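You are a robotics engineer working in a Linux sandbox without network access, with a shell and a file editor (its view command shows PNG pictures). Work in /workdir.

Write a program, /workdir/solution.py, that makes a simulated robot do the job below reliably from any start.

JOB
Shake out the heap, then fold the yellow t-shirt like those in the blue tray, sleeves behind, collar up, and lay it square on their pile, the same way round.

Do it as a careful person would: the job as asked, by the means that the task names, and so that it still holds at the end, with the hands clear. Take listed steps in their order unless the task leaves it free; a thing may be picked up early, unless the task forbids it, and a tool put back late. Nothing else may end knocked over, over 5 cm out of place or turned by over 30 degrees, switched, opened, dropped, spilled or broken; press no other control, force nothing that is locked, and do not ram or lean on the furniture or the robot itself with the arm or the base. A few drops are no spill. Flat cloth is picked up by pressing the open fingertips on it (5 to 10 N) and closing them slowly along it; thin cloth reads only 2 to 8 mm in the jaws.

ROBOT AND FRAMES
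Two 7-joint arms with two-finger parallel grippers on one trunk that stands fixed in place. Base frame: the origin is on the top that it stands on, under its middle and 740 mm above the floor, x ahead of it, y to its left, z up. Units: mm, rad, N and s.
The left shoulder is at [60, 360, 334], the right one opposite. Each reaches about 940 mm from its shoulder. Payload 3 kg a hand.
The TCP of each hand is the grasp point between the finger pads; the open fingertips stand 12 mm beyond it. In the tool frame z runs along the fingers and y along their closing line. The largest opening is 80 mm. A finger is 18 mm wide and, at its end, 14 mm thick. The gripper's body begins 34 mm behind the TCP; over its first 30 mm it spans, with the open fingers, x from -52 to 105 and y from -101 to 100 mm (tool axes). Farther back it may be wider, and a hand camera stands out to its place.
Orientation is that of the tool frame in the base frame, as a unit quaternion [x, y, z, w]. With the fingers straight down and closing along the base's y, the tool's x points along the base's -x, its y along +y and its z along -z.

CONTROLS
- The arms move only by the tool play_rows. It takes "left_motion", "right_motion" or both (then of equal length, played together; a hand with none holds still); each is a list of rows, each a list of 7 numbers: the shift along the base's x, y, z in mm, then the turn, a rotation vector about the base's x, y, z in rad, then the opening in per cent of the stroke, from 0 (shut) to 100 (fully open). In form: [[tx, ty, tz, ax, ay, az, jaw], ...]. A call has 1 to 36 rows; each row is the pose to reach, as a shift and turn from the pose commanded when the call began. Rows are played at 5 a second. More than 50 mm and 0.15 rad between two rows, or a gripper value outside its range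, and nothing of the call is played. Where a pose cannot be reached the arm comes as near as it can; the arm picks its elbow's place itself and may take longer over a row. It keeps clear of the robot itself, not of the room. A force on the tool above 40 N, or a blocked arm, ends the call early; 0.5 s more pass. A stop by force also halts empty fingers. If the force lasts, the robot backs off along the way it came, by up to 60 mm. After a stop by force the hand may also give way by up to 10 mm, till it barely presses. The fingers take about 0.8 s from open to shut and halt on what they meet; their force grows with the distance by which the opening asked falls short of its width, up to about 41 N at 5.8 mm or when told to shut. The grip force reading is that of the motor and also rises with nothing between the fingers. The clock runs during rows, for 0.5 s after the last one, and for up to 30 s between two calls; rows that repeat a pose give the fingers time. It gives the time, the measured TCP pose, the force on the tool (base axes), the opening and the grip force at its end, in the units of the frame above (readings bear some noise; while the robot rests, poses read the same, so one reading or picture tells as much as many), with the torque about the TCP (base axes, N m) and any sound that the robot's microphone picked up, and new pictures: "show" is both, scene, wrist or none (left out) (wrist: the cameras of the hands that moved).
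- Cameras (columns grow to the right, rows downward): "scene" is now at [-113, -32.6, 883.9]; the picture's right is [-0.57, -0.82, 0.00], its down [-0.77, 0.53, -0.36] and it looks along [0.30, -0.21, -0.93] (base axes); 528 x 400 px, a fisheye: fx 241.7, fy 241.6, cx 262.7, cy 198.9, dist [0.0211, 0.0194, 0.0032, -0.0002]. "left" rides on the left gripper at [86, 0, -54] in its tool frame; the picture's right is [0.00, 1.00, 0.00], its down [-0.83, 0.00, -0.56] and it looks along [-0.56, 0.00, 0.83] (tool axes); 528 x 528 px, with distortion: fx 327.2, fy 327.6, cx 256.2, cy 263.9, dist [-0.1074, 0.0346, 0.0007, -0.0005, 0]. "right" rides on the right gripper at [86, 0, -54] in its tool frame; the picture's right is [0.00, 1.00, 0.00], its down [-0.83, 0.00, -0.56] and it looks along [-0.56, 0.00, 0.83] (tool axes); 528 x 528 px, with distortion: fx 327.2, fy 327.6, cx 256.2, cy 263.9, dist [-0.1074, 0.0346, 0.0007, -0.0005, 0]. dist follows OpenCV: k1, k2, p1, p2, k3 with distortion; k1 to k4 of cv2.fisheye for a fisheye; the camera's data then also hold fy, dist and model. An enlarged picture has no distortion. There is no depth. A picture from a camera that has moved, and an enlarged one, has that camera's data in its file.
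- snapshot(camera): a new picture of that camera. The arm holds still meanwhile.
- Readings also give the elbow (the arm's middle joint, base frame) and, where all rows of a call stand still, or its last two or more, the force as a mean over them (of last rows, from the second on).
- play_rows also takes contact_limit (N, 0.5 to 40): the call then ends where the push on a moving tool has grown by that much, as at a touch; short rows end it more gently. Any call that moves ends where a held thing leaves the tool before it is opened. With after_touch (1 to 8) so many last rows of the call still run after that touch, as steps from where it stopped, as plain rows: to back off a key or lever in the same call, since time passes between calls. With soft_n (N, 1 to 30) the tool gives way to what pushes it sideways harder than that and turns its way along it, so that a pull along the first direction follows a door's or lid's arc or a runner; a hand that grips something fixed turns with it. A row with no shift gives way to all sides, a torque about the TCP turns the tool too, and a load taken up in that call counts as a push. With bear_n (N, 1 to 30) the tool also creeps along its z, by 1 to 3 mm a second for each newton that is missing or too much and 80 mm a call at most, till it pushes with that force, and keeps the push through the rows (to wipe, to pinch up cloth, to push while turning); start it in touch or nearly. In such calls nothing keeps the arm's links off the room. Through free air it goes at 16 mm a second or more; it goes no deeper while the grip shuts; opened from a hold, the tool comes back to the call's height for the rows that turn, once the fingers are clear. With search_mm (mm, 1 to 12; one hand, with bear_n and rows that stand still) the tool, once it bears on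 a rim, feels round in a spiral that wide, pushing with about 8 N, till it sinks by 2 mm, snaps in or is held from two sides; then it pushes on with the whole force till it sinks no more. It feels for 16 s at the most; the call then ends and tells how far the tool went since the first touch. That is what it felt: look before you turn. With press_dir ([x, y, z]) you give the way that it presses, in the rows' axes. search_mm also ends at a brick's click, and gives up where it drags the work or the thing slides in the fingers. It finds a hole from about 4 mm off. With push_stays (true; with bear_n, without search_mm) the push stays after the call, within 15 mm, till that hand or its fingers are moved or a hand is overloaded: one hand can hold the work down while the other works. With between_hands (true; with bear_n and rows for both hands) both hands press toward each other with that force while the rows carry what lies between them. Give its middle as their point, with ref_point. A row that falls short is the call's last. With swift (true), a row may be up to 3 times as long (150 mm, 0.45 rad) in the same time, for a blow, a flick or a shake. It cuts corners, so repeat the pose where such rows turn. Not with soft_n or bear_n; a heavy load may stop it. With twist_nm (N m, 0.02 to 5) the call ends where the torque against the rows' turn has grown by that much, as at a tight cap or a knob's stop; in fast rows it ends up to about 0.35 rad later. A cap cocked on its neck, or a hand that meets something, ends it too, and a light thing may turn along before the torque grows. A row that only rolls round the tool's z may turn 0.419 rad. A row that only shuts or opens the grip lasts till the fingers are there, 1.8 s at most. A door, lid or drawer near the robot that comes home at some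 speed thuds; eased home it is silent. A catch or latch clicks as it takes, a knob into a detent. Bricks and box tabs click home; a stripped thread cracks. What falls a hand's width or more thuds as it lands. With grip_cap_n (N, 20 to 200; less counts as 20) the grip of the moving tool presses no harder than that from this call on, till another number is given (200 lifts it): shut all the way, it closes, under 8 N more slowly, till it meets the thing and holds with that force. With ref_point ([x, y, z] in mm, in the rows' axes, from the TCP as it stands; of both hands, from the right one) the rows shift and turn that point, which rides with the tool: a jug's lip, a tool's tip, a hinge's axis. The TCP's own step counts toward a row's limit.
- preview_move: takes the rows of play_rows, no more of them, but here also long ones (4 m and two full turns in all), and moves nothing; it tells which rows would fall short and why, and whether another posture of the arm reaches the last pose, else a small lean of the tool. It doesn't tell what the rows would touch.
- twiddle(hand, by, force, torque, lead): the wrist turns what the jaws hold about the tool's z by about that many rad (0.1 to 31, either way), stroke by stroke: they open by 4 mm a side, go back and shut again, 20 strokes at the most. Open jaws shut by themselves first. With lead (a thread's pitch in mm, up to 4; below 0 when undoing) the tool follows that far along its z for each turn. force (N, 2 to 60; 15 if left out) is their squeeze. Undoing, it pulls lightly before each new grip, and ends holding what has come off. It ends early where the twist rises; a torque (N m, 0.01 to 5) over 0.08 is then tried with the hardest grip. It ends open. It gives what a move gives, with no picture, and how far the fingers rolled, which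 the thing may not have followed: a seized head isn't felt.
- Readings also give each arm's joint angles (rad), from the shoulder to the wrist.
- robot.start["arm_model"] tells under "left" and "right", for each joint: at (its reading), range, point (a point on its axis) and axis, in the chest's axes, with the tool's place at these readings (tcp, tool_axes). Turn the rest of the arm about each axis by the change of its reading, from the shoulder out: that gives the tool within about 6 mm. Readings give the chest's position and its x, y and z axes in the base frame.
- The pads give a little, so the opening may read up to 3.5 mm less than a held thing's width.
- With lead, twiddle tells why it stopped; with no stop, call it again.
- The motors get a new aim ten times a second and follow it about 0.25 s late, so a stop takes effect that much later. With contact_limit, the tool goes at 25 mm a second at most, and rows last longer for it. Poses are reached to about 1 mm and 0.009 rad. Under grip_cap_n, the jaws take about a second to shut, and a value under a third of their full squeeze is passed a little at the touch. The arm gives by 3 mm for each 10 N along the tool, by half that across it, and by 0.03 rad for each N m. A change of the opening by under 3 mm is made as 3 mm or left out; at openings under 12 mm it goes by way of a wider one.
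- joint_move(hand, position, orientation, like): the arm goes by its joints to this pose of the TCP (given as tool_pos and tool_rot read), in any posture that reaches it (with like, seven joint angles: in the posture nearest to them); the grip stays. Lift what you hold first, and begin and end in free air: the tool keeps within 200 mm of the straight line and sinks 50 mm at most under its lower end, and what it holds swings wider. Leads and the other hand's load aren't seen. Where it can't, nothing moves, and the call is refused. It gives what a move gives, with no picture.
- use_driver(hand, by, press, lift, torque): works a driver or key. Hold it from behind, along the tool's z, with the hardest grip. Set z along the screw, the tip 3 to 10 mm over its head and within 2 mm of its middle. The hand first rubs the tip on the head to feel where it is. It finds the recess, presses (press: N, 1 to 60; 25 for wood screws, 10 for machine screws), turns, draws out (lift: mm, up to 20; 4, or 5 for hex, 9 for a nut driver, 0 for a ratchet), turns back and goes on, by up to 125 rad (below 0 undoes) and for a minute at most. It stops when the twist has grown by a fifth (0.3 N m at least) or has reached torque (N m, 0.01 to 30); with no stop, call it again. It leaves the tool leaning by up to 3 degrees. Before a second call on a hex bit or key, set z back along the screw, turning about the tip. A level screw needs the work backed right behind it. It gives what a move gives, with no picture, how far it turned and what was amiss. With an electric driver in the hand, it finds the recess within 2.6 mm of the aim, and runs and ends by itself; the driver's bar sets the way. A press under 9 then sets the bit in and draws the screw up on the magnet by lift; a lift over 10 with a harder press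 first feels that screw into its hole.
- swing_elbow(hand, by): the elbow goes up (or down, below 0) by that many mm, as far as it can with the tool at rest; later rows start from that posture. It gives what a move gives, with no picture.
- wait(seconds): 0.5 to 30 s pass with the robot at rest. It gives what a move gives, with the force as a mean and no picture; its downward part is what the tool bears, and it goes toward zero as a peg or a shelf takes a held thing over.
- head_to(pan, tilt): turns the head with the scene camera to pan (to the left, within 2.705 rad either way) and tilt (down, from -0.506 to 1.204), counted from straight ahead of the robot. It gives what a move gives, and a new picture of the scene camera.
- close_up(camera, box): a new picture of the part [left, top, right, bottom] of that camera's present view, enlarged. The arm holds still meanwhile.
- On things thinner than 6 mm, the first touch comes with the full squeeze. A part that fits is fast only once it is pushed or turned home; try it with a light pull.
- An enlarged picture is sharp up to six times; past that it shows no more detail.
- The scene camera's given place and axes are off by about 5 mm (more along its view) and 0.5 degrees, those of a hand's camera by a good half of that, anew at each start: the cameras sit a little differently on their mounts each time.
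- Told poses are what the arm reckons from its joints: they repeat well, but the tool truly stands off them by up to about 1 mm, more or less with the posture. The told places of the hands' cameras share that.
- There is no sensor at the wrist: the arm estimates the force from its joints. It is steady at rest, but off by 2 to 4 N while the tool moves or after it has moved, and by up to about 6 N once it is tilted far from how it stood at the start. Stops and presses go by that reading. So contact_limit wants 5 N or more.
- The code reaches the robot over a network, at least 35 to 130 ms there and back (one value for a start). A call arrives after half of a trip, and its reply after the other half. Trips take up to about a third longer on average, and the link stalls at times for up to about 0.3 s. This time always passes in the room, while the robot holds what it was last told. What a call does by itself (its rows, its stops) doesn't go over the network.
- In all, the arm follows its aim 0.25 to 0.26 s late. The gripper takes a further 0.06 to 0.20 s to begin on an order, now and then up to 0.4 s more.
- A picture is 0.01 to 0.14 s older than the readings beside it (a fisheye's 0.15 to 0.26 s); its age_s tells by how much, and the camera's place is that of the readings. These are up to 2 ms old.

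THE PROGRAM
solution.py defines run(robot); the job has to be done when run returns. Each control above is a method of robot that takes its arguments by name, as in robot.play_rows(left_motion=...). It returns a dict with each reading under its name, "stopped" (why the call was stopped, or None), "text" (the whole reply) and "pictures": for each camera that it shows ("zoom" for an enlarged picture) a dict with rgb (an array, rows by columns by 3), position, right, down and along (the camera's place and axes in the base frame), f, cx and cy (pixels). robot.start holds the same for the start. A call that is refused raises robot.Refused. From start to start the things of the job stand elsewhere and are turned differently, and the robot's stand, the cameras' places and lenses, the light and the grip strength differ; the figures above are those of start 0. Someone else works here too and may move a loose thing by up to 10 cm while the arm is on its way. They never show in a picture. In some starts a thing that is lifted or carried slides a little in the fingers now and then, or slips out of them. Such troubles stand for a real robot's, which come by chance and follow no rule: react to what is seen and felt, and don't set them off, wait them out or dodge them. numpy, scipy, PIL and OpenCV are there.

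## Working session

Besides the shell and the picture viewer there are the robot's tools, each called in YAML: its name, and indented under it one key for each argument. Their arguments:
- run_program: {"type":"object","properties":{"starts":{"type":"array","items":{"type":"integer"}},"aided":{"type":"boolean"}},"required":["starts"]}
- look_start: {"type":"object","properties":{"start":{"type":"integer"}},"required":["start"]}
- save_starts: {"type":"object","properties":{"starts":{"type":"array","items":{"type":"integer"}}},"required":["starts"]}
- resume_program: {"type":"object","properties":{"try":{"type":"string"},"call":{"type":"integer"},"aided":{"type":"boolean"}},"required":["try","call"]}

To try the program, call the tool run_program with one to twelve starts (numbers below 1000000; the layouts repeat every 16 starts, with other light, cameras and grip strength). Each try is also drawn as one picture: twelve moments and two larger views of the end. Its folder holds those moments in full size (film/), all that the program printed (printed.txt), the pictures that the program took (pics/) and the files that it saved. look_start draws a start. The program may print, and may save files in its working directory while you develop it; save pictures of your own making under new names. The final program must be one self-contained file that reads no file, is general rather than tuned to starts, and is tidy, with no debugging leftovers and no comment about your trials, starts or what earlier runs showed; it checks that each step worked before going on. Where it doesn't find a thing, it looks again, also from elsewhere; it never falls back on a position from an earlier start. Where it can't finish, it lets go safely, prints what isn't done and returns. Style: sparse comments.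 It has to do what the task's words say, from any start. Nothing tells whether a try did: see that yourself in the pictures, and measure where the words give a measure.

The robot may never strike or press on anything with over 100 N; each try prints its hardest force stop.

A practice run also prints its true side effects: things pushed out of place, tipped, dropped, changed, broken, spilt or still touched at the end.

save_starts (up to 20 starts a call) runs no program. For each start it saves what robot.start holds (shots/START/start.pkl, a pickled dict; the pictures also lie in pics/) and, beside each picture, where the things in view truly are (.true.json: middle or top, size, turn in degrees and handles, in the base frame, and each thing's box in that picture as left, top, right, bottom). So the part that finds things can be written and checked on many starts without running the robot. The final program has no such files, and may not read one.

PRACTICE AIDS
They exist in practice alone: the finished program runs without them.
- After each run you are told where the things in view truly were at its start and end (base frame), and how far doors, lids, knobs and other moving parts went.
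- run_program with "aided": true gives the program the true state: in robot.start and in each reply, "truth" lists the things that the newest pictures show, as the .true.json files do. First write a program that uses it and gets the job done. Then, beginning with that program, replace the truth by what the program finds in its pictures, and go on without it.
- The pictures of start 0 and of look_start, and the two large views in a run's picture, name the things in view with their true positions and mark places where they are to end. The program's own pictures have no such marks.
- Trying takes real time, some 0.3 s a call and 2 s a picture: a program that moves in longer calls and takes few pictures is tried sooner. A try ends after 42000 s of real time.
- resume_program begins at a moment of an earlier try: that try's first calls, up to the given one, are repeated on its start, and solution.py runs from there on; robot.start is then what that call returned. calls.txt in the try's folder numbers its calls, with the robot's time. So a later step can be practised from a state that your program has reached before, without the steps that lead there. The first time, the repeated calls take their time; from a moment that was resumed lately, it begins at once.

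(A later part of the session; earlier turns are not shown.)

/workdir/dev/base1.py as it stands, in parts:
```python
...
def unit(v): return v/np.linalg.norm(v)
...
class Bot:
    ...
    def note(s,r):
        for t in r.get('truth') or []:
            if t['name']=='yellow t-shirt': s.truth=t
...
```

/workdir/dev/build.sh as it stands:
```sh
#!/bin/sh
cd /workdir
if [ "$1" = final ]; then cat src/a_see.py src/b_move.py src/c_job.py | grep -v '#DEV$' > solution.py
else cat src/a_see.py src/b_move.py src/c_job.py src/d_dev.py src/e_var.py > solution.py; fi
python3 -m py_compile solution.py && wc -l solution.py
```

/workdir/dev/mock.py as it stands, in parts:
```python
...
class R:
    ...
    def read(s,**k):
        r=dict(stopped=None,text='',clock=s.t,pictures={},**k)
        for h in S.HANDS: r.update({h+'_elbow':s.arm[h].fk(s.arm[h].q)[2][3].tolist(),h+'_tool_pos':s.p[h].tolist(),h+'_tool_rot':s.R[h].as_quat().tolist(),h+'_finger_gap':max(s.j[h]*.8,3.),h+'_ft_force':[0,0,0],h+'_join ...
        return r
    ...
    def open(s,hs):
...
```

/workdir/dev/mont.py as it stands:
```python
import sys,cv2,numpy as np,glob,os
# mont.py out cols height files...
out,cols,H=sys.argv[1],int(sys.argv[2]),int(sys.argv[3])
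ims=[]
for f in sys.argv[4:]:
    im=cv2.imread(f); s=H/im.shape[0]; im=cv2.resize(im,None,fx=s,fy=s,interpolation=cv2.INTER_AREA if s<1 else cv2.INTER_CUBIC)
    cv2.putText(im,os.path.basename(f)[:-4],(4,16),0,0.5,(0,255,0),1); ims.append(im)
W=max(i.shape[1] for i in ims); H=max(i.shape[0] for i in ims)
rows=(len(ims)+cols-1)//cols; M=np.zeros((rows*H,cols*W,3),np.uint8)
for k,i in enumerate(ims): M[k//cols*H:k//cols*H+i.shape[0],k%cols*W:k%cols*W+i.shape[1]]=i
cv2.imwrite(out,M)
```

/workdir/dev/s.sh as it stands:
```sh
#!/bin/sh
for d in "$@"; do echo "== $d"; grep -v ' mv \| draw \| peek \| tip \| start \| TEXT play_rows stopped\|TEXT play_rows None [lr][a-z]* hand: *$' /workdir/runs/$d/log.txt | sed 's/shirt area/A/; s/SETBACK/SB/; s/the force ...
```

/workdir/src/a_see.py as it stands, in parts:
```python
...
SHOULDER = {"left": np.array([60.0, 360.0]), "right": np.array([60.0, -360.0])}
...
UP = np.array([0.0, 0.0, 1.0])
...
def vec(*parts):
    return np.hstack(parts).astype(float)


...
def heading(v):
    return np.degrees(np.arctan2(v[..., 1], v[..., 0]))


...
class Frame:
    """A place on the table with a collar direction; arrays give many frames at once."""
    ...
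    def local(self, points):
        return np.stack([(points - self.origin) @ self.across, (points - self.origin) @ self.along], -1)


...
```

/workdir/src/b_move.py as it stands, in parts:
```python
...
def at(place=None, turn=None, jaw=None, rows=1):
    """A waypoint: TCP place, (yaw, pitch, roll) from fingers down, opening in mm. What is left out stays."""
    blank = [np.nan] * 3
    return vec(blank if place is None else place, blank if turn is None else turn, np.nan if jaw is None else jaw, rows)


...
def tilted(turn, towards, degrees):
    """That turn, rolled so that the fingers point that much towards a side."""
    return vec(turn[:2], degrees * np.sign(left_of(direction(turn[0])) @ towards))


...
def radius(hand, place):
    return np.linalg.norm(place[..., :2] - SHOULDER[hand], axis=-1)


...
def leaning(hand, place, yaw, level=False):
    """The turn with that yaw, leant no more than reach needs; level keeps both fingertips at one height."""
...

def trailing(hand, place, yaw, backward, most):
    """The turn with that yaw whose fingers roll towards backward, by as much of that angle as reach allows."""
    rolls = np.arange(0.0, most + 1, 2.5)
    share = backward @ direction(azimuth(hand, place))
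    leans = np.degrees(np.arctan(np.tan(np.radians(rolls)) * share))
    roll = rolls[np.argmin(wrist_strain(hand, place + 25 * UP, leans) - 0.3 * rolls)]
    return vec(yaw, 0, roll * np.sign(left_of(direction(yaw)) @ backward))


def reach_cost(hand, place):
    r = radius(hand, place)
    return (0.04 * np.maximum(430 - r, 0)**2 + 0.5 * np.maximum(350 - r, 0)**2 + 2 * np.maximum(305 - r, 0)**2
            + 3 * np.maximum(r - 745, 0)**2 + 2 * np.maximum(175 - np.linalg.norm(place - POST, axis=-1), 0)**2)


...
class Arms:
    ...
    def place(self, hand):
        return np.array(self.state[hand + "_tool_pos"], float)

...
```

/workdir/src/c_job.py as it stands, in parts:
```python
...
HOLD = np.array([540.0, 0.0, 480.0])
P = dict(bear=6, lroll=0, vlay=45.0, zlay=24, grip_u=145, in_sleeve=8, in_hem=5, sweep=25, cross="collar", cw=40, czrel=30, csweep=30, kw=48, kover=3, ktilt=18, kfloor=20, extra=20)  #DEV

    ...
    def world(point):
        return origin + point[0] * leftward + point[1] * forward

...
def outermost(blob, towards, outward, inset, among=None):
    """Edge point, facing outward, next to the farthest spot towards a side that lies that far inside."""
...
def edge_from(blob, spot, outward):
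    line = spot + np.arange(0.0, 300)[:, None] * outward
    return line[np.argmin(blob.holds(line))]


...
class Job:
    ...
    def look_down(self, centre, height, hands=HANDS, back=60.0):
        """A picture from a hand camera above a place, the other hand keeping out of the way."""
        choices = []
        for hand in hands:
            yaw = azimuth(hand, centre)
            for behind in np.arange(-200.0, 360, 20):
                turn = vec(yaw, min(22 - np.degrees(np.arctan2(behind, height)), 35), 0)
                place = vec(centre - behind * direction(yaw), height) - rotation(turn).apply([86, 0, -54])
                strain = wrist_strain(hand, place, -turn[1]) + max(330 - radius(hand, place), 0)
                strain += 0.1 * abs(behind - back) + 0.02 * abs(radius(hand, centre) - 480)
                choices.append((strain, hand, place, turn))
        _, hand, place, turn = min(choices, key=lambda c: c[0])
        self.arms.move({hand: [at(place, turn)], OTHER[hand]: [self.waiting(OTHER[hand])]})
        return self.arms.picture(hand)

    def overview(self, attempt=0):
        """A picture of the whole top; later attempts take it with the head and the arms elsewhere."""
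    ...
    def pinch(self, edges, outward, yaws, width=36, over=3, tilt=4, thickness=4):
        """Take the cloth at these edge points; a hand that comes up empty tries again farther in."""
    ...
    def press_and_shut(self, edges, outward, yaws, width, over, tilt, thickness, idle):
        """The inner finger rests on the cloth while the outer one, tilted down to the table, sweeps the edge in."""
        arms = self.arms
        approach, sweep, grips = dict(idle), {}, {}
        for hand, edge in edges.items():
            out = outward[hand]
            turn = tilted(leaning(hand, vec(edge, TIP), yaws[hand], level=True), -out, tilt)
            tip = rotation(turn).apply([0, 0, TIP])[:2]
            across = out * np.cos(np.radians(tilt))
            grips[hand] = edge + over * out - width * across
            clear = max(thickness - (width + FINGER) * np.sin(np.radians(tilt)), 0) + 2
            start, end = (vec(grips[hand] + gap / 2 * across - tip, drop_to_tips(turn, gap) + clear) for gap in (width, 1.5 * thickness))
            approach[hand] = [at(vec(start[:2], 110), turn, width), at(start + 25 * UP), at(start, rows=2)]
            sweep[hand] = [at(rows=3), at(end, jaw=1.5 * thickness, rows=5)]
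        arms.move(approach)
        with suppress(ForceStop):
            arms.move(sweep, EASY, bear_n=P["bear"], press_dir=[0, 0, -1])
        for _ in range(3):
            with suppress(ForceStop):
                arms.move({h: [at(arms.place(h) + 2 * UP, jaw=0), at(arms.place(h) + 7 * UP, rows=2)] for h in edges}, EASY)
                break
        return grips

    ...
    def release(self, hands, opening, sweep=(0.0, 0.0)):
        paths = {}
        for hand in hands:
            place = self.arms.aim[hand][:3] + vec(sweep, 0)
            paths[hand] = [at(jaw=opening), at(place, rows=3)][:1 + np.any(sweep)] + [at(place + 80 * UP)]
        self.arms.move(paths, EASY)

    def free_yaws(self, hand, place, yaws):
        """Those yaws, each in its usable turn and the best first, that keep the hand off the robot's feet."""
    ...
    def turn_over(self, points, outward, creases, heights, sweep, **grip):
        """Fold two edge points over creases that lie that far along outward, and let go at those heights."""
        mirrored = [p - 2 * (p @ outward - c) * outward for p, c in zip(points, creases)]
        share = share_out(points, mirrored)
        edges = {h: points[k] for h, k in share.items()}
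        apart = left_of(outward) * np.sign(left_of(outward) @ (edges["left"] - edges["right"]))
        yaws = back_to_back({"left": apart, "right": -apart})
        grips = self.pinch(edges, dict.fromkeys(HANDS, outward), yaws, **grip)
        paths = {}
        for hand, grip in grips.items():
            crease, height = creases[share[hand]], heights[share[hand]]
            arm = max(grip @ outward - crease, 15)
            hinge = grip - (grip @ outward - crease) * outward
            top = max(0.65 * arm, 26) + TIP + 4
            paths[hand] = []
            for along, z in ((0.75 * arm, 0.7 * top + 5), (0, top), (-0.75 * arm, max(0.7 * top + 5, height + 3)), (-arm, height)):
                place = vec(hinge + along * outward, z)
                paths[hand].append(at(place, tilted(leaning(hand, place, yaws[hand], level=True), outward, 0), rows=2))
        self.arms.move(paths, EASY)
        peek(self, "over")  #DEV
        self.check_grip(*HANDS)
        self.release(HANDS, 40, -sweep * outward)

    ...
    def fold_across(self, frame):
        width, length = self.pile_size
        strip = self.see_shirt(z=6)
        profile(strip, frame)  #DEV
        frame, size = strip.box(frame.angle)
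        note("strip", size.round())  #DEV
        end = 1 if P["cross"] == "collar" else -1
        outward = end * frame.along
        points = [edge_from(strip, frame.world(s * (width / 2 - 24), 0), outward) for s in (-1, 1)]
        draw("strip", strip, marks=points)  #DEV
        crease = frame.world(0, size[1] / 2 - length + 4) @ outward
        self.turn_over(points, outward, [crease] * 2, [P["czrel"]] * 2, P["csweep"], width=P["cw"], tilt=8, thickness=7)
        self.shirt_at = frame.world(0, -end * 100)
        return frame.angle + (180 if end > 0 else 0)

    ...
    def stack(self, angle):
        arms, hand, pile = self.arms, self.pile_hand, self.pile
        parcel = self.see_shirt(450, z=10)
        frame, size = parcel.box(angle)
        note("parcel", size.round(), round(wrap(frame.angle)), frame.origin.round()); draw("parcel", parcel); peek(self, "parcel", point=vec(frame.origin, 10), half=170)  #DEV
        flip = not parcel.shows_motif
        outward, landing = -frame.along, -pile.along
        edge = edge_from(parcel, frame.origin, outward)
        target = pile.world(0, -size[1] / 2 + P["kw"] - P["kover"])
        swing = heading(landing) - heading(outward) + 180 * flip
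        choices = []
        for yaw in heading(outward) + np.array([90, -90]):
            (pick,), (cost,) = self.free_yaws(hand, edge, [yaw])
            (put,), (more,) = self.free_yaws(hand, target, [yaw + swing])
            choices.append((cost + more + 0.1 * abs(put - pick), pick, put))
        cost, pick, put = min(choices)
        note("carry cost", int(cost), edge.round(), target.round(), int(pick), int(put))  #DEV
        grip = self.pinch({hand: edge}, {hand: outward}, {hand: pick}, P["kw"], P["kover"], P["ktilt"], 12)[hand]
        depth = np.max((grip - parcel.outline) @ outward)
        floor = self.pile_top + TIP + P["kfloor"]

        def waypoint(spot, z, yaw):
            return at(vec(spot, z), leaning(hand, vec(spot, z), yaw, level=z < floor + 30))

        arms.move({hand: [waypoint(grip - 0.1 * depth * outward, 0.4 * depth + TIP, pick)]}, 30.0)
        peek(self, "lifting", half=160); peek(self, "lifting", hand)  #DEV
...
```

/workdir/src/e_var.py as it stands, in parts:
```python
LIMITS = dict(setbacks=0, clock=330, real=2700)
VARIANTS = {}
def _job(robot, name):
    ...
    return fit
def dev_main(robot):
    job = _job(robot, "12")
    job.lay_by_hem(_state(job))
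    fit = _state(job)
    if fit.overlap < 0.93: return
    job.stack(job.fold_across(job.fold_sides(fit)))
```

View /workdir/view/m.png

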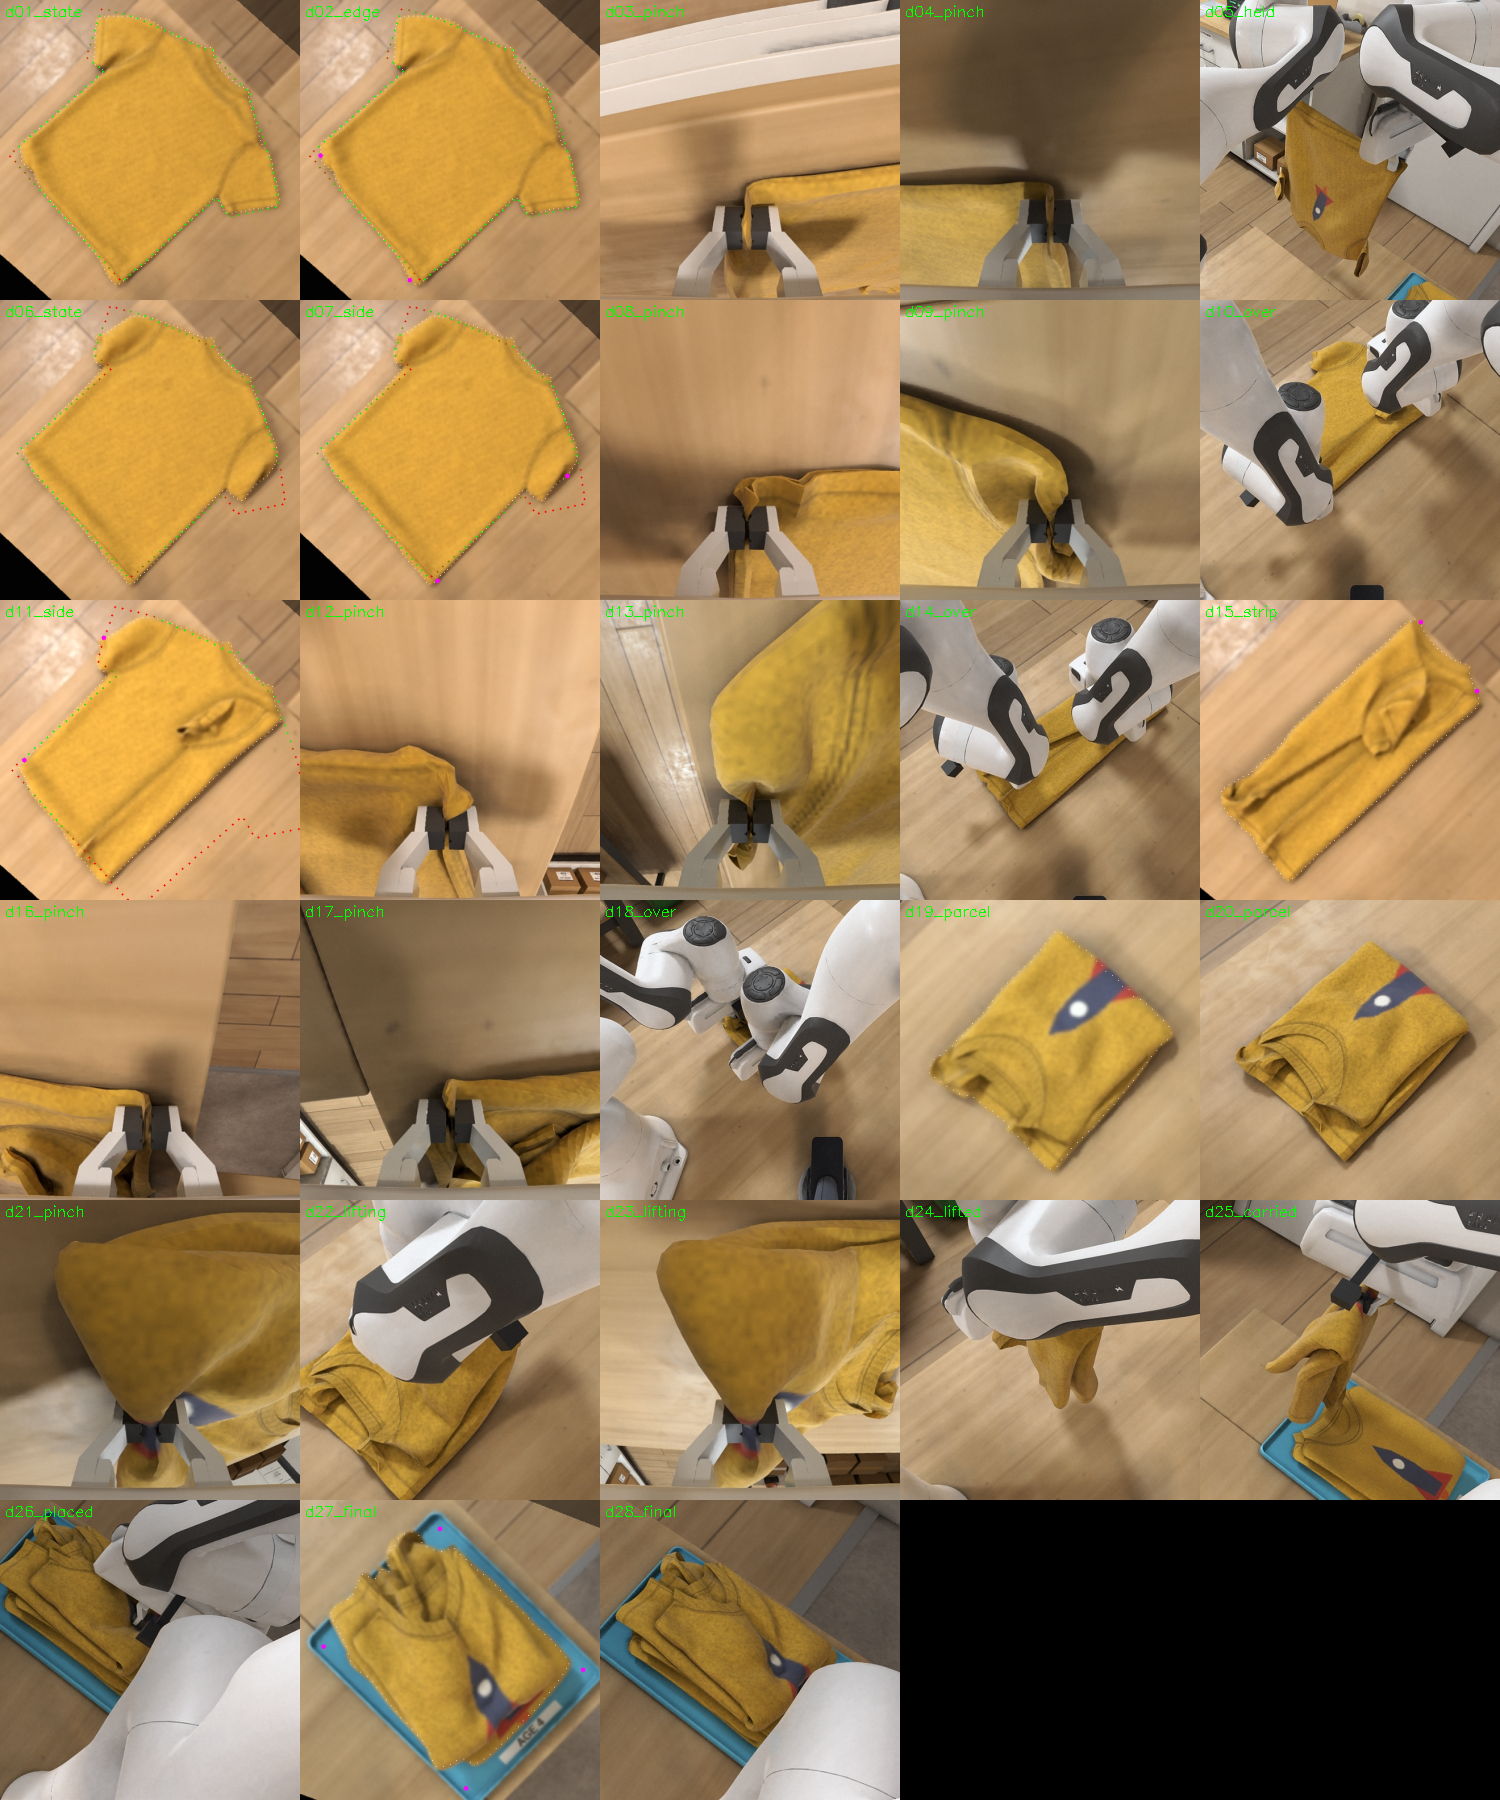

